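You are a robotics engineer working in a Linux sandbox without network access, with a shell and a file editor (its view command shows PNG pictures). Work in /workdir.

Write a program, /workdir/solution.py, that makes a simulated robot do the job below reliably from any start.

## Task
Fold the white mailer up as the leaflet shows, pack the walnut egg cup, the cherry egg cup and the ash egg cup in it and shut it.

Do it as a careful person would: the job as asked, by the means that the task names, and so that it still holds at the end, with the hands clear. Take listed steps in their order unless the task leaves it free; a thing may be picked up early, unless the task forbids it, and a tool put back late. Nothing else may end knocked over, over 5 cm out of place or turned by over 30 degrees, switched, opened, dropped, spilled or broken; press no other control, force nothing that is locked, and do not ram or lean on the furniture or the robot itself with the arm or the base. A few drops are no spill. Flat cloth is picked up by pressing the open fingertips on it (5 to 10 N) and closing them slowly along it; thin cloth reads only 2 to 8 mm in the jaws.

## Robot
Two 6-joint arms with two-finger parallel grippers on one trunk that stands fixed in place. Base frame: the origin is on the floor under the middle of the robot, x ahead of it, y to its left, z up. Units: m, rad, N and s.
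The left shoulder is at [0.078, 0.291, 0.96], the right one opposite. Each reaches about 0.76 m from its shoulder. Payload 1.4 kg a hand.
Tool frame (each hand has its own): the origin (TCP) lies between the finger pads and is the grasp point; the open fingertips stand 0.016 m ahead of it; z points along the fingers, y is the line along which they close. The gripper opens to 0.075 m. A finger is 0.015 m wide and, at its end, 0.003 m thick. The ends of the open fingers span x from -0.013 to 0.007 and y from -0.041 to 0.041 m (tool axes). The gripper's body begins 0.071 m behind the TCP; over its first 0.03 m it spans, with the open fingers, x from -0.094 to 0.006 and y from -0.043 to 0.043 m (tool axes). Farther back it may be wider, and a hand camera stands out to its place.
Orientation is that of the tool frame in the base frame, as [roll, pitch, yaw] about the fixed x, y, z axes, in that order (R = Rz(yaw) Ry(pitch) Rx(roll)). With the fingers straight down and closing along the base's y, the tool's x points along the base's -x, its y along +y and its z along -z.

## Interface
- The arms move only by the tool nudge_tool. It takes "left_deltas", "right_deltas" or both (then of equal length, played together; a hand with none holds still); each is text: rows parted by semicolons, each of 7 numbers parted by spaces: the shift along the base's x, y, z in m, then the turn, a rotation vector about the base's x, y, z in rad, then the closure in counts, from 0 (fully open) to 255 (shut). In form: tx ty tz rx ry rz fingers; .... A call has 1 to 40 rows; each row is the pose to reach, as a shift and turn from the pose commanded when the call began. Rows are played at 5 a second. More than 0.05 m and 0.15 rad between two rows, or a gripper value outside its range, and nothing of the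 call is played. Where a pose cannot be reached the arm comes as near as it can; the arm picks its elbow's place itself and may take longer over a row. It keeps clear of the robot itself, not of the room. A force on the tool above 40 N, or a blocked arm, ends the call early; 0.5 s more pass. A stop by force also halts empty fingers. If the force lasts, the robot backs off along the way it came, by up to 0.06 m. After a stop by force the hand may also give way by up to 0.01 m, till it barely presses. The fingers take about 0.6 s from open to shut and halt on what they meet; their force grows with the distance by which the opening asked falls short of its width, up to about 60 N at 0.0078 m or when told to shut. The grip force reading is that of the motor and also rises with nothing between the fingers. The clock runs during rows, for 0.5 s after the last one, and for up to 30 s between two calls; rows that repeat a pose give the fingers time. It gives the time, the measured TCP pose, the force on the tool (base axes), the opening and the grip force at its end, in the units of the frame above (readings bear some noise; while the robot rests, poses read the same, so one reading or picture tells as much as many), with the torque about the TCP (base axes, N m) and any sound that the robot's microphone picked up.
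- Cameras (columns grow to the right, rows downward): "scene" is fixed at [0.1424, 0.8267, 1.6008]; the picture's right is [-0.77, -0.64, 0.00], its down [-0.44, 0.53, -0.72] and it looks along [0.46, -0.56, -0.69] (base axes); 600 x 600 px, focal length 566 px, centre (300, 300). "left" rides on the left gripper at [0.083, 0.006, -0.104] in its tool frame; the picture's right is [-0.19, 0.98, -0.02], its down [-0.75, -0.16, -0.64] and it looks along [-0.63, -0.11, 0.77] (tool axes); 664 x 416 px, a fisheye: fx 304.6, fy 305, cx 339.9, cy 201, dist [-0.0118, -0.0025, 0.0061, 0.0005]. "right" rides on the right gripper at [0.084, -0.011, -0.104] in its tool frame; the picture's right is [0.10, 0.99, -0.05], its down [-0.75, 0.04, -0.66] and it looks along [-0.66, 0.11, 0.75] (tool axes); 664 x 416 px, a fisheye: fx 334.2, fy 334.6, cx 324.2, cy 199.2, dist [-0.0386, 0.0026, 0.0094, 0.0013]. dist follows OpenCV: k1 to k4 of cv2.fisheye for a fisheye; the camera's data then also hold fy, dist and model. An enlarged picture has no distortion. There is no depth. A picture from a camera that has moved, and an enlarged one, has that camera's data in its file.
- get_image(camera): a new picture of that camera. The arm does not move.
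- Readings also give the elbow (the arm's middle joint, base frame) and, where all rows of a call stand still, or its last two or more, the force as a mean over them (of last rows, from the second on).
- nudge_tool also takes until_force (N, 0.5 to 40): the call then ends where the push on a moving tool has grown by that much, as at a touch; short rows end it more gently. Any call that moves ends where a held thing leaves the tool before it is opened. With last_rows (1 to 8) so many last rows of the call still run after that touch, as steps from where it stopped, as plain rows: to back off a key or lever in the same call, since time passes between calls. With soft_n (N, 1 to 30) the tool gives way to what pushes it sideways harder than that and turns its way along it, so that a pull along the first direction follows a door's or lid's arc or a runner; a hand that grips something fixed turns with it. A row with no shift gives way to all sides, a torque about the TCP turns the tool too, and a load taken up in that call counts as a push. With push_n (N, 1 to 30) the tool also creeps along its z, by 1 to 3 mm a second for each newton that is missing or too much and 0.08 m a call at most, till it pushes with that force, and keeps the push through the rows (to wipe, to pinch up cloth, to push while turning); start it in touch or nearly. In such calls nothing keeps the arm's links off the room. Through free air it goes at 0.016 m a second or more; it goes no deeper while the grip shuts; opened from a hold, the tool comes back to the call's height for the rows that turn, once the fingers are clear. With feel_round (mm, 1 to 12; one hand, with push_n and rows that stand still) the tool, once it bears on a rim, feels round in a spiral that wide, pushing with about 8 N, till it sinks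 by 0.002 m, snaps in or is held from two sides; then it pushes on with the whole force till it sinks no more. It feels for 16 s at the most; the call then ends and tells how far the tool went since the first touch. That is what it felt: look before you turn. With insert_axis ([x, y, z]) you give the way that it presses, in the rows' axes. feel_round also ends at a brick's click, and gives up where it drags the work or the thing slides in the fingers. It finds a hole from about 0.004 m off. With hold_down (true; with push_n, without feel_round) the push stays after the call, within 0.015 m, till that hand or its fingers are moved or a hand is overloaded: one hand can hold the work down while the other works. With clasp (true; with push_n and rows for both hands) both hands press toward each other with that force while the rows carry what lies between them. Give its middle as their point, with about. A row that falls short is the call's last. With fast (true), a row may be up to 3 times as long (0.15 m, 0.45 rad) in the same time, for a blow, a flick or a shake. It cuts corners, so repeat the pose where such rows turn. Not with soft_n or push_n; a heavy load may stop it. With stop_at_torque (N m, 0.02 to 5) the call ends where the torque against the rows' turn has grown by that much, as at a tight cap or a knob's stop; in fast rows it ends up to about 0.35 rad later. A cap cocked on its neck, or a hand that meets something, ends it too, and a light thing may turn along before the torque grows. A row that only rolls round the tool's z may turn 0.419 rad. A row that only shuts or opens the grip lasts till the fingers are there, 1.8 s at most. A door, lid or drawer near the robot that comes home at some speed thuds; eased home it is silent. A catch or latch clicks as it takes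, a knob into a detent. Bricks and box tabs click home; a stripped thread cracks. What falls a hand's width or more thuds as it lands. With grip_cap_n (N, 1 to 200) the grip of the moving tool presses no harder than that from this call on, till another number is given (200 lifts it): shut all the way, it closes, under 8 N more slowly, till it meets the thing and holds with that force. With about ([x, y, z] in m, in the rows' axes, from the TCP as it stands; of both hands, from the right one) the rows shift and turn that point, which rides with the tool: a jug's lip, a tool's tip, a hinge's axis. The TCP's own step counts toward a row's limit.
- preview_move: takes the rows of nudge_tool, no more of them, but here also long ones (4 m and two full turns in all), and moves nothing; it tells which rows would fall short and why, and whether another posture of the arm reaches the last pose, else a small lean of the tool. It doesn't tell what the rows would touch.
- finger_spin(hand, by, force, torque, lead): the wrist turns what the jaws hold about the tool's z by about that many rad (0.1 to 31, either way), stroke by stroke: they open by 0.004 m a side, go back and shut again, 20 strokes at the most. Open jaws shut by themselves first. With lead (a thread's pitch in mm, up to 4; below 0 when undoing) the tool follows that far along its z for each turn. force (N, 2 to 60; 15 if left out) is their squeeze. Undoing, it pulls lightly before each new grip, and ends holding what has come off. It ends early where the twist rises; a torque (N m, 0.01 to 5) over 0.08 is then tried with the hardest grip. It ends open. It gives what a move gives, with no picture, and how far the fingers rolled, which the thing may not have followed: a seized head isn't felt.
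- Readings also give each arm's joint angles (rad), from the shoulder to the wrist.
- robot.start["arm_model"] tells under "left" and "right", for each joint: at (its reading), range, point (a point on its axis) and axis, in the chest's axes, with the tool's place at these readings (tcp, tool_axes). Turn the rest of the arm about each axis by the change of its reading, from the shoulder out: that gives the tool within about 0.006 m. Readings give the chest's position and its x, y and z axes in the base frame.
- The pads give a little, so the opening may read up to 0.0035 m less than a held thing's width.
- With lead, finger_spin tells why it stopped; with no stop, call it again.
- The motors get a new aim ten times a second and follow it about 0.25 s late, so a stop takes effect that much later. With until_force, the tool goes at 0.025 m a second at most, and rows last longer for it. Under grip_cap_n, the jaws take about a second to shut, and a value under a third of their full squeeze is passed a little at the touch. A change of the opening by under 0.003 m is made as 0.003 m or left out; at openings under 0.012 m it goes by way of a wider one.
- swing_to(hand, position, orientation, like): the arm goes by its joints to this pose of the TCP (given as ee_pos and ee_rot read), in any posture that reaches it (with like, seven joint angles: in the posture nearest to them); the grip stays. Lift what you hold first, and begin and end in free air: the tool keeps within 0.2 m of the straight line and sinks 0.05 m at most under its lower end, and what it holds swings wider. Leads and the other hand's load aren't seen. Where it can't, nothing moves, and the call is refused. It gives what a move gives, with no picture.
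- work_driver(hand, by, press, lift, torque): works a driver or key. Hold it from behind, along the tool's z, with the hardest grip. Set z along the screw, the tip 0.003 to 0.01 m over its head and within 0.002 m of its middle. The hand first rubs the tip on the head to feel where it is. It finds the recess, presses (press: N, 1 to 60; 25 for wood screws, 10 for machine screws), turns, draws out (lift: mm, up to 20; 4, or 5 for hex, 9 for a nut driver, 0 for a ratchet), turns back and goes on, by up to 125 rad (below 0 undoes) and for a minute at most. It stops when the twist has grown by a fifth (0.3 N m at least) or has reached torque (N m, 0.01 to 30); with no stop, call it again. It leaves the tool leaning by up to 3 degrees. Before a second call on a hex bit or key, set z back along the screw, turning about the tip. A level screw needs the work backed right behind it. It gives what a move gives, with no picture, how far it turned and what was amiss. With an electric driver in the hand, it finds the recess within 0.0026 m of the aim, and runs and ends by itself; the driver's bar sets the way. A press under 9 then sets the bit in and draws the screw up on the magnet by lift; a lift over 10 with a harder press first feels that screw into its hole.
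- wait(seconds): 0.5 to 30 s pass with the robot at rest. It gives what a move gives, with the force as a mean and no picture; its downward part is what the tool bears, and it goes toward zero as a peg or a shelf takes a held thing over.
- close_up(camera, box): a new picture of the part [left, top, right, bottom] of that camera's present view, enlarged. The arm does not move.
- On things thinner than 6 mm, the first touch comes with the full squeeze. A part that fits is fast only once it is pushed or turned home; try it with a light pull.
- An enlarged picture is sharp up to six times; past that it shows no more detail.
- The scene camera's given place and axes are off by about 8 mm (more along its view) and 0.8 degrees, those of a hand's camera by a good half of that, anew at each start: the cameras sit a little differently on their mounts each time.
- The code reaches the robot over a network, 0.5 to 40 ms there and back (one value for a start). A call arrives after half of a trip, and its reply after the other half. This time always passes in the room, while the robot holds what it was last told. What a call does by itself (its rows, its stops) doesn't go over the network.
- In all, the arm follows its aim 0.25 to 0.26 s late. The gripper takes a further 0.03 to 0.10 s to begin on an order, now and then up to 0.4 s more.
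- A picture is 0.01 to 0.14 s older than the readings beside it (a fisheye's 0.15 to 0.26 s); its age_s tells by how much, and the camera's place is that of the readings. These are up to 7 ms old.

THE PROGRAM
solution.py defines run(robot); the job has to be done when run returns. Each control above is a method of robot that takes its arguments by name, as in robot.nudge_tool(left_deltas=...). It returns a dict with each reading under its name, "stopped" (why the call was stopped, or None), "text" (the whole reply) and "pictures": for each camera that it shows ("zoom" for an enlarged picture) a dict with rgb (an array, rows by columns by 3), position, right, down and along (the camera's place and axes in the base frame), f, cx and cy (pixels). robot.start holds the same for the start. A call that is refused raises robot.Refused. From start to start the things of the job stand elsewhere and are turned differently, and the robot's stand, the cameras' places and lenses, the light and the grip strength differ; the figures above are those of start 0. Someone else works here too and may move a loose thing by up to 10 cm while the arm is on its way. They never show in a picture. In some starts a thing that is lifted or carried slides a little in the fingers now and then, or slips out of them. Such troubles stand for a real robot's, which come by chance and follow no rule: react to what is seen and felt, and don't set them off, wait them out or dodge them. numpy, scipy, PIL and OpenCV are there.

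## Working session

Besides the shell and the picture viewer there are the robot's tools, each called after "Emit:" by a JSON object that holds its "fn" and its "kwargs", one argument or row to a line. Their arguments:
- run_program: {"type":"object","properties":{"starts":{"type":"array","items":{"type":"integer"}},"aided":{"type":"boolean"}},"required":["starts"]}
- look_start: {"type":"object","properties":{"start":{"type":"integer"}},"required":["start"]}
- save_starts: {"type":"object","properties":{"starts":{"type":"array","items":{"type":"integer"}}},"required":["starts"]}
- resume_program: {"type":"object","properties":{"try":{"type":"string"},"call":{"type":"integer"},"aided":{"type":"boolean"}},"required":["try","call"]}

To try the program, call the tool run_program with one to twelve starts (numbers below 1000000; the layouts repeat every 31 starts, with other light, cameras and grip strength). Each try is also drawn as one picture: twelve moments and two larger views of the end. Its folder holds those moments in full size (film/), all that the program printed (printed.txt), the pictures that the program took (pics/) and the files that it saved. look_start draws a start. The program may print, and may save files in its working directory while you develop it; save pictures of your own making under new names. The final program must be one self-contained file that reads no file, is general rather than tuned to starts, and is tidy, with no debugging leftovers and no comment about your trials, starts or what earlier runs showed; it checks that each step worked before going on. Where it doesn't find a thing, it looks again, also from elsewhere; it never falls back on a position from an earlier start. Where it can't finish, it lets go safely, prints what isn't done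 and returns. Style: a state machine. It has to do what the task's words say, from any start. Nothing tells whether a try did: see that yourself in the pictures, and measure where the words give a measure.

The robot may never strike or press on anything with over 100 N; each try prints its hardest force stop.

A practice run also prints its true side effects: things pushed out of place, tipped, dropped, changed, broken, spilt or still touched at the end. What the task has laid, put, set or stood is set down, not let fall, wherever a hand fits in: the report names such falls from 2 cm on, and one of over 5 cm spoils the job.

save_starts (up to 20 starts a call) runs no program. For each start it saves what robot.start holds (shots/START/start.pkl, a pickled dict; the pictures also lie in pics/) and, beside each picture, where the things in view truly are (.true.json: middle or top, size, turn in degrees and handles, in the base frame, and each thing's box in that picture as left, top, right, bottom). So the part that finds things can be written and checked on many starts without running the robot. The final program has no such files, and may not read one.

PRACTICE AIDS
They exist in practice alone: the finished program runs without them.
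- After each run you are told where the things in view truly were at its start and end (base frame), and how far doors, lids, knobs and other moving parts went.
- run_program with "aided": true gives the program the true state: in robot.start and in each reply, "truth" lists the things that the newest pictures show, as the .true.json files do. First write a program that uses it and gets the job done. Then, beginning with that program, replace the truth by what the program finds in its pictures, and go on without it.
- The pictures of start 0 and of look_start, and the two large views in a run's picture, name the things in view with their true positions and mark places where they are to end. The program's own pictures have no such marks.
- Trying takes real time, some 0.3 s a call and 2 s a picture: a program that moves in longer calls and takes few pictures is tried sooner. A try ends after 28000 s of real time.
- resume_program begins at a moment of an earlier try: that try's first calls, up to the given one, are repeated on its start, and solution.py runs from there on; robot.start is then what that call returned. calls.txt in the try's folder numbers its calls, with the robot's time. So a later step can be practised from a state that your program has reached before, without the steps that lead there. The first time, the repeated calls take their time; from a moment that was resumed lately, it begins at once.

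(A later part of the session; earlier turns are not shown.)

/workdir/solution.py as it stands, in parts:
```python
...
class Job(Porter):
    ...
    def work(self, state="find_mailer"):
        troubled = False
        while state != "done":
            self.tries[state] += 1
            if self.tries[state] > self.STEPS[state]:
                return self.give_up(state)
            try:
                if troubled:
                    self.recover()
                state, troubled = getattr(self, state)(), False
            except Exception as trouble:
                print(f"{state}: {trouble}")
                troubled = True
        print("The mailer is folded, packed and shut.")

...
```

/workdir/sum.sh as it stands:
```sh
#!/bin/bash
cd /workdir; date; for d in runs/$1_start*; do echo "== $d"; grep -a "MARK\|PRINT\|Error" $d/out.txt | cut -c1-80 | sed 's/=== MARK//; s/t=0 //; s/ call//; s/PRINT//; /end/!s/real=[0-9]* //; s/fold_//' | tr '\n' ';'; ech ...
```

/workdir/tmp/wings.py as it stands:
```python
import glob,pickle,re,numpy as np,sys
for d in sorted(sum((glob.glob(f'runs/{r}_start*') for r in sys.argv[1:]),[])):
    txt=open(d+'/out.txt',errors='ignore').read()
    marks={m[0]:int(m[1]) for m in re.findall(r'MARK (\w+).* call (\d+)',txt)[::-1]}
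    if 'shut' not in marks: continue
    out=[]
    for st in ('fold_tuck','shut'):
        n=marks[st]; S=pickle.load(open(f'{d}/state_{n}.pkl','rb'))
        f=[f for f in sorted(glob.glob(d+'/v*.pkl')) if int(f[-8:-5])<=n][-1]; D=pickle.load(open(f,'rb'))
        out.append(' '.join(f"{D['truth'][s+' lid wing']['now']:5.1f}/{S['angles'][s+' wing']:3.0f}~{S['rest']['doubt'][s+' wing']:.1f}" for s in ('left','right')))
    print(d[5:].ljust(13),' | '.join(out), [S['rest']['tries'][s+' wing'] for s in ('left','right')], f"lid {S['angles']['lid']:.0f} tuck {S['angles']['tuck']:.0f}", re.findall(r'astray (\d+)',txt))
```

Emit:
{"fn": "run_program", "kwargs": {
  "starts": [124,125,126,128,129,131,132,133,135,138,140,152],
  "aided": true
}}

```text
start 124: the program ran to its end; ended at 1605 s after 524 calls; force stops 0; side effects: none; picture: runs/109_start124/film.png
truly, at the start (base frame, m): white mailer middle [0.493, 0.183, 0.739], turned -94.0 degrees; walnut egg cup middle [0.516, -0.233, 0.76], turned 70.0 degrees; white mailer inside top [0.497, 0.183, 0.74], turned -94.0 degrees; cherry egg cup middle [0.426, -0.111, 0.76], turned -13.0 degrees; ash egg cup middle [0.579, -0.117, 0.76], turned -13.0 degrees; white mailer front wall middle [0.408, 0.19, 0.739], turned to 0.0 degrees (shut 90.0, open 0.0); white mailer right front ear middle [0.4, 0.076, 0.739], turned to -0.0 degrees (shut 90.0, open 0.0); white mailer left front ear middle [0.417, 0.303, 0.739], turned to -0.0 degrees (shut 90.0, open 0.0); white mailer right outer wall middle [0.484, 0.066, 0.739], turned to 0.0 degrees (shut 90.0, open 0.0); white mailer left outer wall middle [0.501, 0.301, 0.739], turned to 0.0 degrees (shut 90.0, open 0.0); white mailer right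 wall top middle [0.482, 0.037, 0.739], turned to 0.0 degrees (shut 90.0, open 0.0); white mailer left wall top middle [0.504, 0.33, 0.739], turned to 0.0 degrees (shut 90.0, open 0.0); white mailer right inner wall middle [0.48, 0.008, 0.739], turned to 0.0 degrees (shut 90.0, open 0.0); white mailer left inner wall middle [0.506, 0.359, 0.739], turned to 0.0 degrees (shut 90.0, open 0.0); white mailer back wall middle [0.578, 0.177, 0.739], turned to -0.0 degrees (shut 90.0, open 0.0); white mailer right back ear middle [0.568, 0.063, 0.739], turned to 0.0 degrees (shut 90.0, open 0.0)
truly, at the end (base frame, m): white mailer middle [0.484, 0.014, 0.739], turned -58.0 degrees
truly, parts that move: white mailer front wall turns from 90 (shut) to 0 (open) degrees: 0 at the start, 0 to 148.5 on the way, 89.1 at the end; white mailer right front ear turns from 90 (shut) to 0 (open) degrees: -0 at the start, -26.8 to 146.2 on the way, 89.5 at the end; white mailer left front ear turns from 90 (shut) to 0 (open) degrees: -0 at the start, -26.8 to 158.1 on the way, 89.5 at the end; white mailer right outer wall turns from 90 (shut) to 0 (open) degrees: 0 at the start, 0 to 90.5 on the way, 89.5 at the end; white mailer left outer wall turns from 90 (shut) to 0 (open) degrees: 0 at the start, 0 to 90.5 on the way, 89.5 at the end; white mailer right wall top turns from 90 (shut) to 0 (open) degrees: 0 at the start, 0 to 100.6 on the way, 89.6 at the end; white mailer left wall top turns from 90 (shut) to 0 (open) degrees: 0 at the start, -0.1 to 103 on the way, 87.2 at the end; white mailer right inner wall turns from 90 (shut) to 0 (open) degrees: 0 at the start, 0 to 102.1 on the way, 89.7 at the end

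start 125: the program ran to its end; ended at 1372 s after 446 calls; force stops 0; side effects: none; picture: runs/109_start125/film.png
truly, at the start (base frame, m): white mailer middle [0.458, 0.217, 0.738], turned -82.0 degrees; walnut egg cup middle [0.382, 0.006, 0.76], turned -131.0 degrees; white mailer inside top [0.462, 0.218, 0.739], turned -82.0 degrees; cherry egg cup middle [0.588, 0.013, 0.76], turned -72.0 degrees; ash egg cup middle [0.42, -0.103, 0.76], turned -130.0 degrees; white mailer front wall middle [0.374, 0.205, 0.738], turned to 0.0 degrees (shut 90.0, open 0.0); white mailer left front ear middle [0.359, 0.318, 0.738], turned to -0.0 degrees (shut 90.0, open 0.0); white mailer left outer wall middle [0.442, 0.334, 0.738], turned to 0.0 degrees (shut 90.0, open 0.0); white mailer left wall top middle [0.438, 0.363, 0.738], turned to 0.0 degrees (shut 90.0, open 0.0); white mailer right front ear middle [0.391, 0.092, 0.738], turned to -0.0 degrees (shut 90.0, open 0.0); white mailer left inner wall middle [0.434, 0.391, 0.738], turned to 0.0 degrees (shut 90.0, open 0.0); white mailer right outer wall middle [0.475, 0.1, 0.738], turned to 0.0 degrees (shut 90.0, open 0.0); white mailer back wall middle [0.543, 0.229, 0.738], turned to -0.0 degrees (shut 90.0, open 0.0); white mailer right inner wall middle [0.483, 0.043, 0.738], turned to 0.0 degrees (shut 90.0, open 0.0); white mailer left back ear middle [0.525, 0.342, 0.738], turned to 0.0 degrees (shut 90.0, open 0.0); white mailer right wall top middle [0.479, 0.071, 0.738], turned to 0.0 degrees (shut 90.0, open 0.0)
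truly, at the end (base frame, m): 
truly, parts that move: white mailer front wall turns from 90 (shut) to 0 (open) degrees: 0 at the start, 0 to 146 on the way, 89.1 at the end; white mailer left front ear turns from 90 (shut) to 0 (open) degrees: -0 at the start, -19.7 to 158.7 on the way, 89.5 at the end; white mailer left outer wall turns from 90 (shut) to 0 (open) degrees: 0 at the start, 0 to 90.5 on the way, 89.5 at the end; white mailer left wall top turns from 90 (shut) to 0 (open) degrees: 0 at the start, -0.1 to 103.2 on the way, 86.8 at the end; white mailer right front ear turns from 90 (shut) to 0 (open) degrees: -0 at the start, -19.7 to 150.5 on the way, 89.5 at the end; white mailer left inner wall turns from 90 (shut) to 0 (open) degrees: 0 at the start, 0 to 96.5 on the way, 92.4 at the end; white mailer right outer wall turns from 90 (shut) to 0 (open) degrees: 0 at the start, 0 to 90.5 on the way, 89.5 at the end; white mailer back wall turns from 90 (shut) to 0 (open) degrees: -0 at the start, -0.4 to 91.7 on the way, 91.4 at the end

start 126: the program ran to its end; ended at 1541 s after 512 calls; force stops 0; side effects: none; picture: runs/109_start126/film.png
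truly, at the start (base frame, m): white mailer middle [0.482, 0.305, 0.734], turned -92.0 degrees; walnut egg cup middle [0.523, -0.072, 0.754], turned 33.0 degrees; white mailer inside top [0.486, 0.305, 0.735], turned -92.0 degrees; cherry egg cup middle [0.566, 0.049, 0.754], turned -73.0 degrees; ash egg cup middle [0.473, 0.02, 0.754], turned -178.0 degrees; white mailer right front ear middle [0.394, 0.194, 0.734], turned to -0.0 degrees (shut 90.0, open 0.0); white mailer front wall middle [0.397, 0.308, 0.734], turned to 0.0 degrees (shut 90.0, open 0.0); white mailer right outer wall middle [0.478, 0.187, 0.734], turned to -0.0 degrees (shut 90.0, open 0.0); white mailer right wall top middle [0.477, 0.158, 0.734], turned to 0.0 degrees (shut 90.0, open 0.0); white mailer left front ear middle [0.401, 0.422, 0.734], turned to -0.0 degrees (shut 90.0, open 0.0); white mailer right inner wall middle [0.476, 0.129, 0.734], turned to 0.0 degrees (shut 90.0, open 0.0); white mailer left outer wall middle [0.485, 0.423, 0.734], turned to -0.0 degrees (shut 90.0, open 0.0); white mailer right back ear middle [0.562, 0.188, 0.734], turned to 0.0 degrees (shut 90.0, open 0.0); white mailer back wall middle [0.567, 0.302, 0.734], turned to -0.0 degrees (shut 90.0, open 0.0); white mailer left wall top middle [0.486, 0.452, 0.734], turned to 0.0 degrees (shut 90.0, open 0.0); white mailer left inner wall middle [0.487, 0.481, 0.734], turned to 0.0 degrees (shut 90.0, open 0.0)
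truly, at the end (base frame, m): 
truly, parts that move: white mailer right front ear turns from 90 (shut) to 0 (open) degrees: -0 at the start, -26.2 to 151 on the way, 89.5 at the end; white mailer front wall turns from 90 (shut) to 0 (open) degrees: 0 at the start, 0 to 148.3 on the way, 89.1 at the end; white mailer right outer wall turns from 90 (shut) to 0 (open) degrees: -0 at the start, -0 to 90.5 on the way, 89.5 at the end; white mailer right wall top turns from 90 (shut) to 0 (open) degrees: 0 at the start, -0.1 to 103.1 on the way, 89.1 at the end; white mailer left front ear turns from 90 (shut) to 0 (open) degrees: -0 at the start, -26.2 to 157.3 on the way, 89.5 at the end; white mailer right inner wall turns from 90 (shut) to 0 (open) degrees: 0 at the start, 0 to 102.3 on the way, 90.1 at the end; white mailer left outer wall turns from 90 (shut) to 0 (open) degrees: -0 at the start, -0 to 90.5 on the way, 89.5 at the end; white mailer right back ear turns from 90 (shut) to 0 (open) degrees: 0 at the start, -6.2 to 158.7 on the way, 89.5 at the end

start 128: the program ran to its end; ended at 785 s after 248 calls; force stops 0; side effects: none; picture: runs/109_start128/film.png
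truly, at the start (base frame, m): white mailer middle [0.479, 0.199, 0.744], turned -91.0 degrees; walnut egg cup middle [0.527, -0.274, 0.764], turned 81.0 degrees; white mailer inside top [0.483, 0.199, 0.745], turned -91.0 degrees; cherry egg cup middle [0.428, -0.192, 0.764], turned 154.0 degrees; ash egg cup middle [0.517, -0.15, 0.764], turned -175.0 degrees; white mailer front wall middle [0.394, 0.202, 0.744], turned to 0.0 degrees (shut 90.0, open 0.0); white mailer right front ear middle [0.392, 0.087, 0.744], turned to -0.0 degrees (shut 90.0, open 0.0); white mailer left front ear middle [0.398, 0.316, 0.744], turned to -0.0 degrees (shut 90.0, open 0.0); white mailer right outer wall middle [0.476, 0.081, 0.744], turned to -0.0 degrees (shut 90.0, open 0.0); white mailer right wall top middle [0.475, 0.052, 0.744], turned to 0.0 degrees (shut 90.0, open 0.0); white mailer left outer wall middle [0.482, 0.317, 0.744], turned to -0.0 degrees (shut 90.0, open 0.0); white mailer right inner wall middle [0.475, 0.023, 0.744], turned to 0.0 degrees (shut 90.0, open 0.0); white mailer left wall top middle [0.483, 0.347, 0.744], turned to 0.0 degrees (shut 90.0, open 0.0); white mailer back wall middle [0.565, 0.197, 0.744], turned to -0.0 degrees (shut 90.0, open 0.0); white mailer left inner wall middle [0.484, 0.375, 0.744], turned to 0.0 degrees (shut 90.0, open 0.0); white mailer right back ear middle [0.56, 0.083, 0.744], turned to 0.0 degrees (shut 90.0, open 0.0)
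truly, at the end (base frame, m): white mailer middle [0.404, 0.052, 0.744], turned -87.0 degrees; walnut egg cup middle [0.485, -0.386, 0.764], turned 79.0 degrees; white mailer inside top [0.408, 0.052, 0.745], turned -87.0 degrees; cherry egg cup middle [0.398, -0.388, 0.764], turned 152.0 degrees; ash egg cup middle [0.567, -0.385, 0.764], turned 153.0 degrees; white mailer left inner wall middle [0.395, 0.228, 0.745], turned to 1.2 degrees (shut 90.0, open 0.0)
truly, parts that move: white mailer front wall turns from 90 (shut) to 0 (open) degrees: 0 at the start, 0 to 149.6 on the way, 75.7 at the end; white mailer right front ear turns from 90 (shut) to 0 (open) degrees: -0 at the start, -27.7 to 154.8 on the way, 92.3 at the end; white mailer left front ear turns from 90 (shut) to 0 (open) degrees: -0 at the start, -27.7 to 153 on the way, 91.2 at the end; white mailer right outer wall turns from 90 (shut) to 0 (open) degrees: -0 at the start, -0 to 0.2 on the way, 0.1 at the end; white mailer right wall top turns from 90 (shut) to 0 (open) degrees: 0 at the start, -0.1 to 0 on the way, -0.1 at the end; white mailer left outer wall turns from 90 (shut) to 0 (open) degrees: -0 at the start, -0.9 to 5.8 on the way, 0.1 at the end; white mailer right inner wall turns from 90 (shut) to 0 (open) degrees: 0 at the start, 0 to 0 on the way, -0 at the end; white mailer left wall top turns from 90 (shut) to 0 (open) degrees: 0 at the start, 0 to 2.6 on the way, 1.1 at the end

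start 129: the program ran to its end; ended at 1488 s after 478 calls; force stops 0; side effects: none; picture: runs/109_start129/film.png
truly, at the start (base frame, m): white mailer middle [0.377, 0.233, 0.75], turned -61.0 degrees; walnut egg cup middle [0.339, -0.002, 0.77], turned 143.0 degrees; white mailer inside top [0.381, 0.235, 0.751], turned -61.0 degrees; cherry egg cup middle [0.433, -0.08, 0.77], turned 57.0 degrees; ash egg cup middle [0.352, -0.087, 0.77], turned 108.0 degrees; white mailer front wall middle [0.303, 0.192, 0.75], turned to 0.0 degrees (shut 90.0, open 0.0); white mailer left front ear middle [0.248, 0.292, 0.75], turned to -0.0 degrees (shut 90.0, open 0.0); white mailer left outer wall middle [0.32, 0.336, 0.75], turned to -0.0 degrees (shut 90.0, open 0.0); white mailer left wall top middle [0.306, 0.362, 0.75], turned to 0.0 degrees (shut 90.0, open 0.0); white mailer left inner wall middle [0.292, 0.387, 0.75], turned to 0.0 degrees (shut 90.0, open 0.0); white mailer back wall middle [0.452, 0.274, 0.75], turned to -0.0 degrees (shut 90.0, open 0.0); white mailer left back ear middle [0.395, 0.373, 0.75], turned to 0.0 degrees (shut 90.0, open 0.0); white mailer right front ear middle [0.359, 0.092, 0.75], turned to -0.0 degrees (shut 90.0, open 0.0); white mailer right outer wall middle [0.434, 0.13, 0.75], turned to -0.0 degrees (shut 90.0, open 0.0); white mailer right wall top middle [0.449, 0.104, 0.75], turned to 0.0 degrees (shut 90.0, open 0.0); white mailer right back ear middle [0.506, 0.174, 0.75], turned to 0.0 degrees (shut 90.0, open 0.0)
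truly, at the end (base frame, m): white mailer middle [0.428, -0.003, 0.75], turned -64.0 degrees; mailer leaflet middle [0.64, 0.662, 0.882], turned -77.0 degrees
truly, parts that move: white mailer front wall turns from 90 (shut) to 0 (open) degrees: 0 at the start, 0 to 149.7 on the way, 89.1 at the end; white mailer left front ear turns from 90 (shut) to 0 (open) degrees: -0 at the start, -27.7 to 155.5 on the way, 89.5 at the end; white mailer left outer wall turns from 90 (shut) to 0 (open) degrees: -0 at the start, -0 to 90.5 on the way, 89.5 at the end; white mailer left wall top turns from 90 (shut) to 0 (open) degrees: 0 at the start, -0.1 to 103.1 on the way, 88.7 at the end; white mailer left inner wall turns from 90 (shut) to 0 (open) degrees: 0 at the start, 0 to 100.5 on the way, 90.6 at the end; white mailer back wall turns from 90 (shut) to 0 (open) degrees: -0 at the start, -0.2 to 91.8 on the way, 91.4 at the end; white mailer left back ear turns from 90 (shut) to 0 (open) degrees: 0 at the start, -4.9 to 154 on the way, 89.5 at the end; white mailer right front ear turns from 90 (shut) to 0 (open) degrees: -0 at the start, -27.7 to 150.1 on the way, 89.5 at the end

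start 131: the program ran to its end; ended at 1502 s after 479 calls; force stops 0; side effects: none; picture: runs/109_start131/film.png
truly, at the start (base frame, m): white mailer middle [0.395, 0.164, 0.749], turned -96.0 degrees; walnut egg cup middle [0.434, -0.081, 0.77], turned -41.0 degrees; white mailer inside top [0.399, 0.163, 0.75], turned -96.0 degrees; cherry egg cup middle [0.482, -0.319, 0.77], turned 6.0 degrees; ash egg cup middle [0.45, -0.255, 0.77], turned 99.0 degrees; white mailer right front ear middle [0.299, 0.059, 0.749], turned to -0.0 degrees (shut 90.0, open 0.0); white mailer right inner wall middle [0.376, -0.012, 0.749], turned to 0.0 degrees (shut 90.0, open 0.0); white mailer front wall middle [0.31, 0.172, 0.749], turned to 0.0 degrees (shut 90.0, open 0.0); white mailer right outer wall middle [0.382, 0.046, 0.749], turned to 0.0 degrees (shut 90.0, open 0.0); white mailer right wall top middle [0.379, 0.017, 0.749], turned to 0.0 degrees (shut 90.0, open 0.0); white mailer right back ear middle [0.466, 0.041, 0.749], turned to 0.0 degrees (shut 90.0, open 0.0); white mailer left front ear middle [0.323, 0.286, 0.749], turned to -0.0 degrees (shut 90.0, open 0.0); white mailer back wall middle [0.48, 0.155, 0.749], turned to -0.0 degrees (shut 90.0, open 0.0); white mailer left outer wall middle [0.407, 0.281, 0.749], turned to 0.0 degrees (shut 90.0, open 0.0); white mailer right lid wing middle [0.555, 0.044, 0.749], turned to 0.0 degrees (shut 90.0, open 0.0); white mailer left wall top middle [0.41, 0.31, 0.749], turned to 0.0 degrees (shut 90.0, open 0.0)
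truly, at the end (base frame, m): white mailer middle [0.42, -0.001, 0.749], turned -61.0 degrees; walnut egg cup middle [0.392, 0.033, 0.772], turned 38.0 degrees; white mailer inside top [0.423, 0.0, 0.75], turned -61.0 degrees; cherry egg cup middle [0.439, 0.011, 0.772], turned 6.0 degrees
truly, parts that move: white mailer right front ear turns from 90 (shut) to 0 (open) degrees: -0 at the start, -27.7 to 148.4 on the way, 89.5 at the end; white mailer right inner wall turns from 90 (shut) to 0 (open) degrees: 0 at the start, 0 to 101 on the way, 92.1 at the end; white mailer front wall turns from 90 (shut) to 0 (open) degrees: 0 at the start, 0 to 149.8 on the way, 89.1 at the end; white mailer right outer wall turns from 90 (shut) to 0 (open) degrees: 0 at the start, 0 to 90.5 on the way, 89.5 at the end; white mailer right wall top turns from 90 (shut) to 0 (open) degrees: 0 at the start, 0 to 103.3 on the way, 87.2 at the end; white mailer right back ear turns from 90 (shut) to 0 (open) degrees: 0 at the start, -3.7 to 154 on the way, 89.5 at the end; white mailer left front ear turns from 90 (shut) to 0 (open) degrees: -0 at the start, -27.7 to 154 on the way, 89.5 at the end; white mailer back wall turns from 90 (shut) to 0 (open) degrees: -0 at the start, -0.2 to 91.8 on the way, 91.4 at the end

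start 132: the program ran to its end; ended at 1487 s after 498 calls; force stops 0; side effects: none; picture: runs/109_start132/film.png
truly, at the start (base frame, m): white mailer middle [0.437, 0.277, 0.736], turned -80.0 degrees; walnut egg cup middle [0.537, -0.179, 0.755], turned -176.0 degrees; white mailer inside top [0.441, 0.278, 0.737], turned -80.0 degrees; cherry egg cup middle [0.594, -0.099, 0.755], turned -92.0 degrees; ash egg cup middle [0.485, 0.005, 0.755], turned 149.0 degrees; white mailer front wall middle [0.353, 0.263, 0.736], turned to 0.0 degrees (shut 90.0, open 0.0); white mailer right front ear middle [0.373, 0.15, 0.736], turned to -0.0 degrees (shut 90.0, open 0.0); white mailer right outer wall middle [0.457, 0.161, 0.736], turned to 0.0 degrees (shut 90.0, open 0.0); white mailer left front ear middle [0.335, 0.375, 0.736], turned to -0.0 degrees (shut 90.0, open 0.0); white mailer right wall top middle [0.462, 0.132, 0.736], turned to 0.0 degrees (shut 90.0, open 0.0); white mailer back wall middle [0.521, 0.291, 0.736], turned to -0.0 degrees (shut 90.0, open 0.0); white mailer left outer wall middle [0.417, 0.393, 0.736], turned to 0.0 degrees (shut 90.0, open 0.0); white mailer right inner wall middle [0.466, 0.103, 0.736], turned to 0.0 degrees (shut 90.0, open 0.0); white mailer right back ear middle [0.539, 0.178, 0.736], turned to 0.0 degrees (shut 90.0, open 0.0); white mailer left wall top middle [0.412, 0.422, 0.736], turned to 0.0 degrees (shut 90.0, open 0.0); white mailer left back ear middle [0.501, 0.404, 0.736], turned to 0.0 degrees (shut 90.0, open 0.0)
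truly, at the end (base frame, m): white mailer middle [0.485, -0.007, 0.736], turned -58.0 degrees; mailer leaflet middle [0.635, 0.699, 0.867], turned -98.0 degrees
truly, parts that move: white mailer front wall turns from 90 (shut) to 0 (open) degrees: 0 at the start, 0 to 149.8 on the way, 89.1 at the end; white mailer right front ear turns from 90 (shut) to 0 (open) degrees: -0 at the start, -27.7 to 149 on the way, 89.5 at the end; white mailer right outer wall turns from 90 (shut) to 0 (open) degrees: 0 at the start, 0 to 90.5 on the way, 89.5 at the end; white mailer left front ear turns from 90 (shut) to 0 (open) degrees: -0 at the start, -27.7 to 156.8 on the way, 89.5 at the end; white mailer right wall top turns from 90 (shut) to 0 (open) degrees: 0 at the start, 0 to 100.3 on the way, 86.7 at the end; white mailer back wall turns from 90 (shut) to 0 (open) degrees: -0 at the start, -0.1 to 91.8 on the way, 91.4 at the end; white mailer left outer wall turns from 90 (shut) to 0 (open) degrees: 0 at the start, 0 to 90.5 on the way, 89.5 at the end; white mailer right inner wall turns from 90 (shut) to 0 (open) degrees: 0 at the start, 0 to 108.1 on the way, 92.6 at the end

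start 133: the program ran to its end; ended at 1418 s after 470 calls; force stops 0; side effects: none; picture: runs/109_start133/film.png
truly, at the start (base frame, m): white mailer middle [0.45, 0.171, 0.734], turned -96.0 degrees; walnut egg cup middle [0.563, -0.093, 0.754], turned -137.0 degrees; white mailer inside top [0.454, 0.171, 0.735], turned -96.0 degrees; cherry egg cup middle [0.412, -0.247, 0.754], turned -173.0 degrees; ash egg cup middle [0.432, -0.107, 0.754], turned 146.0 degrees; white mailer front wall middle [0.366, 0.18, 0.734], turned to 0.0 degrees (shut 90.0, open 0.0); white mailer right front ear middle [0.355, 0.067, 0.734], turned to -0.0 degrees (shut 90.0, open 0.0); white mailer left front ear middle [0.379, 0.294, 0.734], turned to -0.0 degrees (shut 90.0, open 0.0); white mailer right outer wall middle [0.438, 0.054, 0.734], turned to 0.0 degrees (shut 90.0, open 0.0); white mailer left outer wall middle [0.463, 0.289, 0.734], turned to 0.0 degrees (shut 90.0, open 0.0); white mailer right wall top middle [0.435, 0.025, 0.734], turned to 0.0 degrees (shut 90.0, open 0.0); white mailer left wall top middle [0.466, 0.318, 0.734], turned to 0.0 degrees (shut 90.0, open 0.0); white mailer back wall middle [0.535, 0.162, 0.734], turned to -0.0 degrees (shut 90.0, open 0.0); white mailer right inner wall middle [0.431, -0.004, 0.734], turned to 0.0 degrees (shut 90.0, open 0.0); white mailer left inner wall middle [0.469, 0.346, 0.734], turned to 0.0 degrees (shut 90.0, open 0.0); white mailer right back ear middle [0.522, 0.049, 0.734], turned to 0.0 degrees (shut 90.0, open 0.0)
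truly, at the end (base frame, m): white mailer middle [0.454, 0.01, 0.734], turned -62.0 degrees; white mailer inside top [0.457, 0.012, 0.735], turned -62.0 degrees
truly, parts that move: white mailer front wall turns from 90 (shut) to 0 (open) degrees: 0 at the start, 0 to 142.5 on the way, 89.1 at the end; white mailer right front ear turns from 90 (shut) to 0 (open) degrees: -0 at the start, -9.8 to 151.5 on the way, 89.5 at the end; white mailer left front ear turns from 90 (shut) to 0 (open) degrees: -0 at the start, -9.8 to 152.5 on the way, 89.5 at the end; white mailer right outer wall turns from 90 (shut) to 0 (open) degrees: 0 at the start, 0 to 90.5 on the way, 89.5 at the end; white mailer left outer wall turns from 90 (shut) to 0 (open) degrees: 0 at the start, 0 to 90.5 on the way, 89.5 at the end; white mailer right wall top turns from 90 (shut) to 0 (open) degrees: 0 at the start, 0 to 102.6 on the way, 88.3 at the end; white mailer left wall top turns from 90 (shut) to 0 (open) degrees: 0 at the start, 0 to 103.5 on the way, 86.6 at the end; white mailer back wall turns from 90 (shut) to 0 (open) degrees: -0 at the start, -5.6 to 91.8 on the way, 91.4 at the end

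start 135: the program ran to its end; ended at 1430 s after 473 calls; force stops 0; side effects: none; picture: runs/109_start135/film.png
truly, at the start (base frame, m): white mailer middle [0.347, 0.213, 0.749], turned -86.0 degrees; walnut egg cup middle [0.376, -0.153, 0.77], turned 31.0 degrees; white mailer inside top [0.351, 0.213, 0.75], turned -86.0 degrees; cherry egg cup middle [0.428, -0.049, 0.77], turned 110.0 degrees; ash egg cup middle [0.502, -0.023, 0.77], turned -157.0 degrees; white mailer front wall middle [0.262, 0.207, 0.749], turned to 0.0 degrees (shut 90.0, open 0.0); white mailer left outer wall middle [0.339, 0.33, 0.749], turned to 0.0 degrees (shut 90.0, open 0.0); white mailer left front ear middle [0.255, 0.321, 0.749], turned to -0.0 degrees (shut 90.0, open 0.0); white mailer back wall middle [0.432, 0.218, 0.749], turned to -0.0 degrees (shut 90.0, open 0.0); white mailer left wall top middle [0.337, 0.36, 0.749], turned to 0.0 degrees (shut 90.0, open 0.0); white mailer right outer wall middle [0.355, 0.095, 0.749], turned to 0.0 degrees (shut 90.0, open 0.0); white mailer right front ear middle [0.271, 0.093, 0.749], turned to -0.0 degrees (shut 90.0, open 0.0); white mailer left back ear middle [0.423, 0.332, 0.749], turned to 0.0 degrees (shut 90.0, open 0.0); white mailer left inner wall middle [0.335, 0.388, 0.749], turned to 0.0 degrees (shut 90.0, open 0.0); white mailer right wall top middle [0.357, 0.066, 0.749], turned to 0.0 degrees (shut 90.0, open 0.0); white mailer right back ear middle [0.438, 0.104, 0.749], turned to 0.0 degrees (shut 90.0, open 0.0)
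truly, at the end (base frame, m): white mailer middle [0.407, 0.004, 0.749], turned -62.0 degrees; walnut egg cup middle [0.382, 0.043, 0.772], turned 108.0 degrees; cherry egg cup middle [0.429, 0.015, 0.772], turned 95.0 degrees; ash egg cup middle [0.425, -0.039, 0.772], turned -65.0 degrees; mailer leaflet middle [0.593, 0.636, 0.881], turned -73.0 degrees
truly, parts that move: white mailer front wall turns from 90 (shut) to 0 (open) degrees: 0 at the start, 0 to 159.1 on the way, 89.1 at the end; white mailer left outer wall turns from 90 (shut) to 0 (open) degrees: 0 at the start, 0 to 90.5 on the way, 89.5 at the end; white mailer left front ear turns from 90 (shut) to 0 (open) degrees: -0 at the start, -63.5 to 157.9 on the way, 89.5 at the end; white mailer back wall turns from 90 (shut) to 0 (open) degrees: -0 at the start, -0.6 to 91.8 on the way, 91.3 at the end; white mailer left wall top turns from 90 (shut) to 0 (open) degrees: 0 at the start, 0 to 102.8 on the way, 86.8 at the end; white mailer right outer wall turns from 90 (shut) to 0 (open) degrees: 0 at the start, 0 to 90.5 on the way, 89.5 at the end; white mailer right front ear turns from 90 (shut) to 0 (open) degrees: -0 at the start, -63.5 to 152.8 on the way, 89.5 at the end; white mailer left back ear turns from 90 (shut) to 0 (open) degrees: 0 at the start, -9.7 to 156.8 on the way, 89.5 at the end

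start 138: the program ran to its end; ended at 1435 s after 509 calls; force stops 0; side effects: none; picture: runs/109_start138/film.png
truly, at the start (base frame, m): white mailer middle [0.503, 0.092, 0.746], turned 23.0 degrees; walnut egg cup middle [0.414, -0.221, 0.767], turned -2.0 degrees; white mailer inside top [0.501, 0.096, 0.747], turned 23.0 degrees; cherry egg cup middle [0.324, -0.208, 0.767], turned 126.0 degrees; ash egg cup middle [0.535, -0.13, 0.767], turned -59.0 degrees; white mailer left inner wall middle [0.341, 0.022, 0.746], turned to 0.0 degrees (shut 90.0, open 0.0); white mailer left back ear middle [0.365, 0.124, 0.746], turned to 0.0 degrees (shut 90.0, open 0.0); white mailer left wall top middle [0.367, 0.034, 0.746], turned to 0.0 degrees (shut 90.0, open 0.0); white mailer left lid wing middle [0.341, 0.21, 0.746], turned to 0.0 degrees (shut 90.0, open 0.0); white mailer left outer wall middle [0.394, 0.045, 0.746], turned to -0.0 degrees (shut 90.0, open 0.0); white mailer left front ear middle [0.431, -0.03, 0.746], turned to -0.0 degrees (shut 90.0, open 0.0); white mailer back wall middle [0.469, 0.171, 0.746], turned to -0.0 degrees (shut 90.0, open 0.0); white mailer lid middle [0.436, 0.248, 0.746], turned to -0.0 degrees (shut 90.0, open 0.0); white mailer tuck flap middle [0.404, 0.323, 0.746], turned to -0.0 degrees (shut 90.0, open 0.0); white mailer front wall middle [0.536, 0.014, 0.746], turned to 0.0 degrees (shut 90.0, open 0.0); white mailer right lid wing middle [0.529, 0.291, 0.746], turned to 0.0 degrees (shut 90.0, open 0.0)
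truly, at the end (base frame, m): white mailer middle [0.428, 0.002, 0.746], turned -59.0 degrees
truly, parts that move: white mailer left inner wall turns from 90 (shut) to 0 (open) degrees: 0 at the start, 0 to 108 on the way, 92.7 at the end; white mailer left back ear turns from 90 (shut) to 0 (open) degrees: 0 at the start, -5.7 to 147.1 on the way, 89.5 at the end; white mailer left wall top turns from 90 (shut) to 0 (open) degrees: 0 at the start, 0 to 103.2 on the way, 86.5 at the end; white mailer left lid wing turns from 90 (shut) to 0 (open) degrees: 0 at the start, -2.9 to 161.4 on the way, 96.2 at the end; white mailer left outer wall turns from 90 (shut) to 0 (open) degrees: -0 at the start, -0 to 90.5 on the way, 89.5 at the end; white mailer left front ear turns from 90 (shut) to 0 (open) degrees: -0 at the start, -30.1 to 155.4 on the way, 89.5 at the end; white mailer back wall turns from 90 (shut) to 0 (open) degrees: -0 at the start, -0.2 to 91.8 on the way, 91.3 at the end; white mailer lid turns from 90 (shut) to 0 (open) degrees: -0 at the start, -54.1 to 90.7 on the way, 90.7 at the end

start 140: the program ran to its end; ended at 1449 s after 473 calls; force stops 0; side effects: none; picture: runs/109_start140/film.png
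truly, at the start (base frame, m): white mailer middle [0.415, 0.058, 0.744], turned -68.0 degrees; walnut egg cup middle [0.277, -0.101, 0.764], turned 46.0 degrees; white mailer inside top [0.419, 0.06, 0.745], turned -68.0 degrees; cherry egg cup middle [0.404, -0.319, 0.764], turned 27.0 degrees; ash egg cup middle [0.322, -0.156, 0.764], turned -143.0 degrees; white mailer front wall middle [0.336, 0.027, 0.744], turned to 0.0 degrees (shut 90.0, open 0.0); white mailer left front ear middle [0.295, 0.134, 0.744], turned to -0.0 degrees (shut 90.0, open 0.0); white mailer left outer wall middle [0.372, 0.168, 0.744], turned to 0.0 degrees (shut 90.0, open 0.0); white mailer right front ear middle [0.379, -0.079, 0.744], turned to -0.0 degrees (shut 90.0, open 0.0); white mailer left wall top middle [0.361, 0.195, 0.744], turned to 0.0 degrees (shut 90.0, open 0.0); white mailer left inner wall middle [0.351, 0.222, 0.744], turned to 0.0 degrees (shut 90.0, open 0.0); white mailer right inner wall middle [0.48, -0.106, 0.744], turned to 0.0 degrees (shut 90.0, open 0.0); white mailer right outer wall middle [0.459, -0.052, 0.744], turned to 0.0 degrees (shut 90.0, open 0.0); white mailer right wall top middle [0.469, -0.079, 0.744], turned to 0.0 degrees (shut 90.0, open 0.0); white mailer back wall middle [0.495, 0.09, 0.744], turned to -0.0 degrees (shut 90.0, open 0.0); white mailer left back ear middle [0.451, 0.195, 0.744], turned to 0.0 degrees (shut 90.0, open 0.0)
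truly, at the end (base frame, m): white mailer middle [0.396, -0.002, 0.744], turned -62.0 degrees; walnut egg cup middle [0.367, 0.031, 0.766], turned 166.0 degrees; white mailer inside top [0.4, 0.0, 0.745], turned -62.0 degrees; cherry egg cup middle [0.418, 0.007, 0.766], turned 21.0 degrees; ash egg cup middle [0.412, -0.043, 0.766], turned -39.0 degrees
truly, parts that move: white mailer front wall turns from 90 (shut) to 0 (open) degrees: 0 at the start, 0 to 161.5 on the way, 89.1 at the end; white mailer left front ear turns from 90 (shut) to 0 (open) degrees: -0 at the start, -73.5 to 151.9 on the way, 89.5 at the end; white mailer left outer wall turns from 90 (shut) to 0 (open) degrees: 0 at the start, 0 to 90.5 on the way, 89.5 at the end; white mailer right front ear turns from 90 (shut) to 0 (open) degrees: -0 at the start, -73.5 to 155.4 on the way, 89.5 at the end; white mailer left wall top turns from 90 (shut) to 0 (open) degrees: 0 at the start, 0 to 102.6 on the way, 88.7 at the end; white mailer left inner wall turns from 90 (shut) to 0 (open) degrees: 0 at the start, 0 to 107 on the way, 90.5 at the end; white mailer right inner wall turns from 90 (shut) to 0 (open) degrees: 0 at the start, 0 to 108.4 on the way, 91.7 at the end; white mailer right outer wall turns from 90 (shut) to 0 (open) degrees: 0 at the start, 0 to 90.5 on the way, 89.5 at the end

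start 152: the program ran to its end; ended at 1619 s after 562 calls; force stops 0; side effects: none; picture: runs/109_start152/film.png
truly, at the start (base frame, m): white mailer middle [0.508, 0.199, 0.749], turned -96.0 degrees; walnut egg cup middle [0.594, -0.22, 0.769], turned 107.0 degrees; white mailer inside top [0.512, 0.199, 0.75], turned -96.0 degrees; cherry egg cup middle [0.63, -0.076, 0.769], turned -107.0 degrees; ash egg cup middle [0.505, -0.132, 0.769], turned 43.0 degrees; white mailer right front ear middle [0.413, 0.095, 0.749], turned to -0.0 degrees (shut 90.0, open 0.0); white mailer front wall middle [0.423, 0.208, 0.749], turned to 0.0 degrees (shut 90.0, open 0.0); white mailer right outer wall middle [0.496, 0.082, 0.749], turned to 0.0 degrees (shut 90.0, open 0.0); white mailer right wall top middle [0.493, 0.053, 0.749], turned to 0.0 degrees (shut 90.0, open 0.0); white mailer right inner wall middle [0.49, 0.024, 0.749], turned to 0.0 degrees (shut 90.0, open 0.0); white mailer left front ear middle [0.436, 0.322, 0.749], turned to -0.0 degrees (shut 90.0, open 0.0); white mailer right back ear middle [0.58, 0.077, 0.749], turned to 0.0 degrees (shut 90.0, open 0.0); white mailer left outer wall middle [0.52, 0.317, 0.749], turned to 0.0 degrees (shut 90.0, open 0.0); white mailer back wall middle [0.593, 0.19, 0.749], turned to -0.0 degrees (shut 90.0, open 0.0); white mailer left wall top middle [0.523, 0.346, 0.749], turned to 0.0 degrees (shut 90.0, open 0.0); white mailer left inner wall middle [0.526, 0.374, 0.749], turned to 0.0 degrees (shut 90.0, open 0.0)
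truly, at the end (base frame, m): 
truly, parts that move: white mailer right front ear turns from 90 (shut) to 0 (open) degrees: -0 at the start, -22.1 to 146.4 on the way, 89.5 at the end; white mailer front wall turns from 90 (shut) to 0 (open) degrees: 0 at the start, 0 to 146.9 on the way, 89.1 at the end; white mailer right outer wall turns from 90 (shut) to 0 (open) degrees: 0 at the start, 0 to 90.5 on the way, 89.5 at the end; white mailer right wall top turns from 90 (shut) to 0 (open) degrees: 0 at the start, -0.2 to 102.7 on the way, 87.2 at the end; white mailer right inner wall turns from 90 (shut) to 0 (open) degrees: 0 at the start, -0.1 to 99 on the way, 92 at the end; white mailer left front ear turns from 90 (shut) to 0 (open) degrees: -0 at the start, -22.1 to 155.5 on the way, 89.5 at the end; white mailer right back ear turns from 90 (shut) to 0 (open) degrees: 0 at the start, 0 to 156.4 on the way, 89.5 at the end; white mailer left outer wall turns from 90 (shut) to 0 (open) degrees: 0 at the start, 0 to 90.5 on the way, 89.5 at the end
```

```bash
cd /workdir && cp tmp/final_v1.py solution.py; ./sum.sh 109 | sed 's/The mailer is folded, packed and shut./OK/' ; python3 tmp/wings.py 109 | cut -c1-170; grep -a '!!' runs/109*/out.txt | grep -av "click\|held thing" | cut -c1-200
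```

```text
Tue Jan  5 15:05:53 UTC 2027
== runs/109_start124
 survey t=13 3; clear_cups 32; front 70; back 111; back: no card is in the right jaws; ears 178; walls 243; wings 330; tuck 424; pack 437; shut 498; check_lid t=1586 520; leave 523; OK; end 524;
== runs/109_start125
 survey t=14 3; clear_cups 32; front 66; back 105; ears 139; walls 203; wings 285; tuck 352; pack 364; shut 420; check_lid t=1350 441; leave 444; OK; end 446;
== runs/109_start126
 survey t=13 3; clear_cups 35; front 74; back 123; ears 156; walls 220; wings 309; tuck 399; pack 419; shut 485; check_lid t=1521 507; leave 510; OK; end 512;
== runs/109_start128
 survey t=13 3; clear_cups 37; front 78; back 120; ears 156; ears: there is no place for the next fold; ears: there is no place for the next fold; ears: there is no place for the next fold; ears: there is no place for the next fold; ears: there is no place for the next fold; ears: there is no place for the next fold; ears: there is no place for the next fold; ears: there is no place for the next fold; ears: there is no place for the next fold; Not done: fold ears, fold walls, fold wings, fold tuck, pack, shut, check ; end 248;
== runs/109_start129
 survey t=16 3; clear_cups 33; front 66; back 103; ears 135; walls 198; wings 296; tuck 377; pack 395; shut 452; check_lid t=1470 474; leave 477; OK; end 478;
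== runs/109_start131
 survey t=16 3; clear_cups 38; clear_cups: an egg cup isn't where it should be; front 82; back 119; ears 154; walls 218; wings 305; tuck 380; pack 397; shut 454; check_lid t=1481 474; leave 477; OK; end 479;
== runs/109_start132
 survey t=14 3; clear_cups 33; front 68; back 118; ears 154; walls 220; wings 317; tuck 396; pack 410; shut 471; check_lid t=1469 493; leave 496; OK; end 498;
== runs/109_start133
 survey 4; clear_cups 33; front 71; front: the right hand was stopped; back 115; ears 148; walls 211; wings 288; tuck 370; pack 384; shut 443; check_lid t=1404 466; leave 469; OK; end 470;
== runs/109_start135
 survey t=14 3; clear_cups 36; front 76; back 114; ears 149; walls 218; wings 303; tuck 374; pack 386; shut 448; check_lid t=1414 469; leave 472; OK; end 473;
== runs/109_start138
 survey t=14 3; clear_cups 35; front 78; back 146; ears 183; walls 251; wings 334; tuck 412; pack 425; shut 483; check_lid t=1418 505; leave 508; OK; end 509;
== runs/109_start140
 survey t=16 3; clear_cups 35; clear_cups: no egg cup is in the jaws; front 72; back 109; ears 141; walls 207; wings 298; tuck 377; pack 393; shut 449; check_lid t=1433 469; leave 472; OK; end 473;
== runs/109_start152
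 survey t=15 3; clear_cups 35; front 72; back 114; ears 149; walls 236; wings 312; tuck 429; pack 463; shut 531; check_lid t=1595 556; leave 560; OK; end 562;
109_start124   95.9/ 96~0.9  96.9/ 98~0.4 |  95.9/ 97~0.6  96.8/ 99~0.4 [2, 1] lid -29 tuck 56 ['4', '3', '6', '8', '7', '6', '7']
109_start125   92.8/ 96~1.2  93.5/ 96~0.5 |  92.8/ 95~1.0  93.4/ 95~0.6 [1, 1] lid -28 tuck 63 ['3', '2', '5', '7', '5', '4', '5']
109_start126   94.8/ 94~1.1  96.2/ 95~0.4 |  94.8/ 95~0.9  96.1/ 98~0.6 [2, 1] lid -28 tuck 59 ['2', '3', '4', '5', '4', '4', '4']
109_start129   96.9/ 97~1.0  95.1/ 97~0.4 |  96.9/ 95~0.8  95.1/ 98~0.5 [1, 1] lid -29 tuck 59 ['4', '4', '6', '9', '7', '6', '5']
109_start131   94.3/ 96~0.9  95.5/ 97~0.5 |  94.3/ 94~1.1  95.5/ 98~0.7 [1, 1] lid -29 tuck 57 ['1', '3', '5', '7', '6', '4', '4']
109_start132   94.7/ 94~8.1  94.1/ 96~0.6 |  94.6/ 95~0.9  94.0/ 93~0.5 [1, 1] lid -28 tuck 63 ['5', '5', '7', '6', '6', '4', '4']
109_start133   95.6/ 94~4.2  96.9/ 98~0.7 |  95.6/ 97~0.8  96.9/ 98~0.4 [1, 2] lid -30 tuck 59 ['8', '7', '8', '8', '8', '6', '6']
109_start135   97.1/ 95~1.1  96.2/ 96~0.5 |  97.1/ 99~0.8  96.2/ 96~0.5 [1, 1] lid -30 tuck 58 ['1', '3', '6', '8', '7', '5', '5']
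109_start138   96.2/ 92~5.5  94.1/ 96~0.5 |  96.2/ 98~0.6  94.0/ 96~0.3 [1, 1] lid -30 tuck 58 ['5', '4', '4', '6', '5', '6', '5']
109_start140   94.9/ 93~2.4  94.2/ 96~0.6 |  94.8/ 95~0.9  94.2/ 96~0.5 [1, 1] lid -30 tuck 61 ['3', '4', '6', '5', '3', '8', '7']
109_start152   97.1/ 95~4.3  91.9/ 91~0.4 |  96.2/ 95~2.0  91.7/ 91~0.6 [2, 2] lid -29 tuck 59 ['5', '7', '9', '8', '9', '8', '6']
runs/109_start133/out.txt:   !! 93 right hand out of reach, approached as far as the arm can: row 18 (row 18: the arm would meet the other arm; short by 0.008 m and 0.0 rad)
runs/109_start133/out.txt:   !! 94 right hand out of reach, approached as far as the arm can: row 1 (row 1: the arm would meet the other arm; short by 0.003 m and 0.0 rad)
```

```bash
cd /workdir; ls runs/109_start128 | head -80; tail -60 runs/109_start128/out.txt | cut -c1-260
```

```text
c033.jpg
c033.pkl
c035.jpg
c035.pkl
c037.jpg
c037.pkl
c039.jpg
c039.pkl
c052.jpg
c052.pkl
c054.jpg
c054.pkl
c064.jpg
c064.pkl
c066.jpg
c066.pkl
c078.jpg
c078.pkl
calls.txt
film
film.png
out.txt
pics
printed.txt
solution.py
state_104.pkl
state_120.pkl
state_156.pkl
state_182.pkl
state_192.pkl
state_212.pkl
state_219.pkl
state_223.pkl
state_227.pkl
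state_231.pkl
state_235.pkl
state_239.pkl
state_243.pkl
state_247.pkl
state_248.pkl
state_3.pkl
state_37.pkl
state_52.pkl
state_64.pkl
state_78.pkl
v001s.jpg
v001s.pkl
v005l.jpg
v005l.pkl
v008l.jpg
v008l.pkl
v010l.jpg
v010l.pkl
v013l.jpg
v013l.pkl
v016l.jpg
v016l.pkl
v021r.jpg
v021r.pkl
v023r.jpg
v023r.pkl
v025r.jpg
v025r.pkl
v027r.jpg
v027r.pkl
v029r.jpg
v029r.pkl
v031s.jpg
v031s.pkl
v081l.jpg
v081l.pkl
v086r.jpg
v086r.pkl
v093r.jpg
v093r.pkl
v095l.jpg
v095l.pkl
v099r.jpg
v099r.pkl
v104r.jpg
  best_place -3 None 0s
PRINT fold_ears: there is no place for the next fold
[214] look s 0.87x558 0.1s box=[404  52 744],-87,0 est=[397.4  42.6 742.4],-87.8 
[219] look r 0.89x439 0.3s box=[404  52 744],-87,0 est=[396.7  42.3 742.3],-87.6  rw=-8/-9
  search_cups [[469, -399], [383, -400], [553, -401]] true [ 485 -386  764] [ 398 -388  764] [ 567 -385  764] edge 300,1.7 0s
-- fold_ears 219
  best_place -3 None 0s
  best_place -3 None 0s
PRINT fold_ears: there is no place for the next fold
[220] look s 0.88x659 0.3s box=[404  52 744],-87,0 est=[397.5  42.7 742.4],-87.8 
[223] look r 0.85x444 0.3s box=[404  52 744],-87,0 est=[397.6  42.8 742.3],-87.8 
  search_cups [[469, -399], [383, -400], [553, -401]] true [ 485 -386  764] [ 398 -388  764] [ 567 -385  764] edge 300,1.7 0s
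-- fold_ears 223
  best_place -3 None 0s
  best_place -3 None 0s
PRINT fold_ears: there is no place for the next fold
[224] look s 0.88x657 0.3s box=[404  52 744],-87,0 est=[397.6  42.8 742.3],-87.8 
[227] look r 0.89x486 0.2s box=[404  52 744],-87,0 est=[396.4  42.1 742.6],-87.8 
  search_cups [[469, -399], [383, -400], [553, -401]] true [ 485 -386  764] [ 398 -388  764] [ 567 -385  764] edge 300,1.7 0s
-- fold_ears 227
  best_place -3 None 0s
  best_place -3 None 0s
PRINT fold_ears: there is no place for the next fold
[228] look s 0.90x659 0.1s box=[404  52 744],-87,0 est=[397.6  42.6 742.6],-87.8 
[231] look r 0.90x552 0.2s box=[404  52 744],-87,0 est=[395.2  41.8 743.4],-87.9 
  search_cups [[469, -399], [383, -400], [553, -401]] true [ 485 -386  764] [ 398 -388  764] [ 567 -385  764] edge 300,1.7 0s
-- fold_ears 231
  best_place -3 None 0s
  best_place -3 None 0s
PRINT fold_ears: there is no place for the next fold
[232] look s 0.89x658 0.1s box=[404  52 744],-87,0 est=[397.5  42.7 743.6],-87.8 
[235] look r 0.89x458 0.2s box=[404  52 744],-87,0 est=[397.   43.1 743.5],-87.9 
  search_cups [[469, -399], [383, -400], [553, -401]] true [ 485 -386  764] [ 398 -388  764] [ 567 -385  764] edge 300,1.7 0s
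-- fold_ears 235
  best_place -3 None 0s
  best_place -3 None 0s
PRINT fold_ears: there is no place for the next fold
[236] look s 0.89x648 0.1s box=[404  52 744],-87,0 est=[397.4  42.9 743.5],-87.8 
[239] look r 0.91x529 0.1s box=[404  52 744],-87,0 est=[397.1  42.5 743.6],-87.7 
  search_cups [[469, -399], [383, -400], [553, -401]] true [ 485 -386  764] [ 398 -388  764] [ 567 -385  764] edge 300,1.7 0s
-- fold_ears 239
  best_place -3 None 0s
  best_place -3 None 0s
PRINT fold_ears: there is no place for the next fold
[240] look s 0.90x649 0.1s box=[404  52 744],-87,0 est=[397.5  42.7 743.6],-87.8 
[243] look r 0.90x538 0.2s box=[404  52 744],-87,0 est=[397.5  42.3 743.6],-87.7 
  search_cups [[469, -399], [383, -400], [553, -401]] true [ 485 -386  764] [ 398 -388  764] [ 567 -385  764] edge 300,1.7 0s
-- fold_ears 243
  best_place -3 None 0s
  best_place -3 None 0s
PRINT fold_ears: there is no place for the next fold
[244] look s 0.88x649 0.3s box=[404  52 744],-87,0 est=[397.5  42.6 743.6],-87.8 
[247] look r 0.90x517 0.1s box=[404  52 744],-87,0 est=[397.1  42.5 743.6],-87.6 
  search_cups [[469, -399], [383, -400], [553, -401]] true [ 485 -386  764] [ 398 -388  764] [ 567 -385  764] edge 300,1.7 0s
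-- fold_ears 247
  best_place -3 None 0s
  best_place -3 None 0s
PRINT fold_ears: there is no place for the next fold
PRINT Not done: fold ears, fold walls, fold wings, fold tuck, pack, shut, check lid, leave
=== MARK end call 248
```

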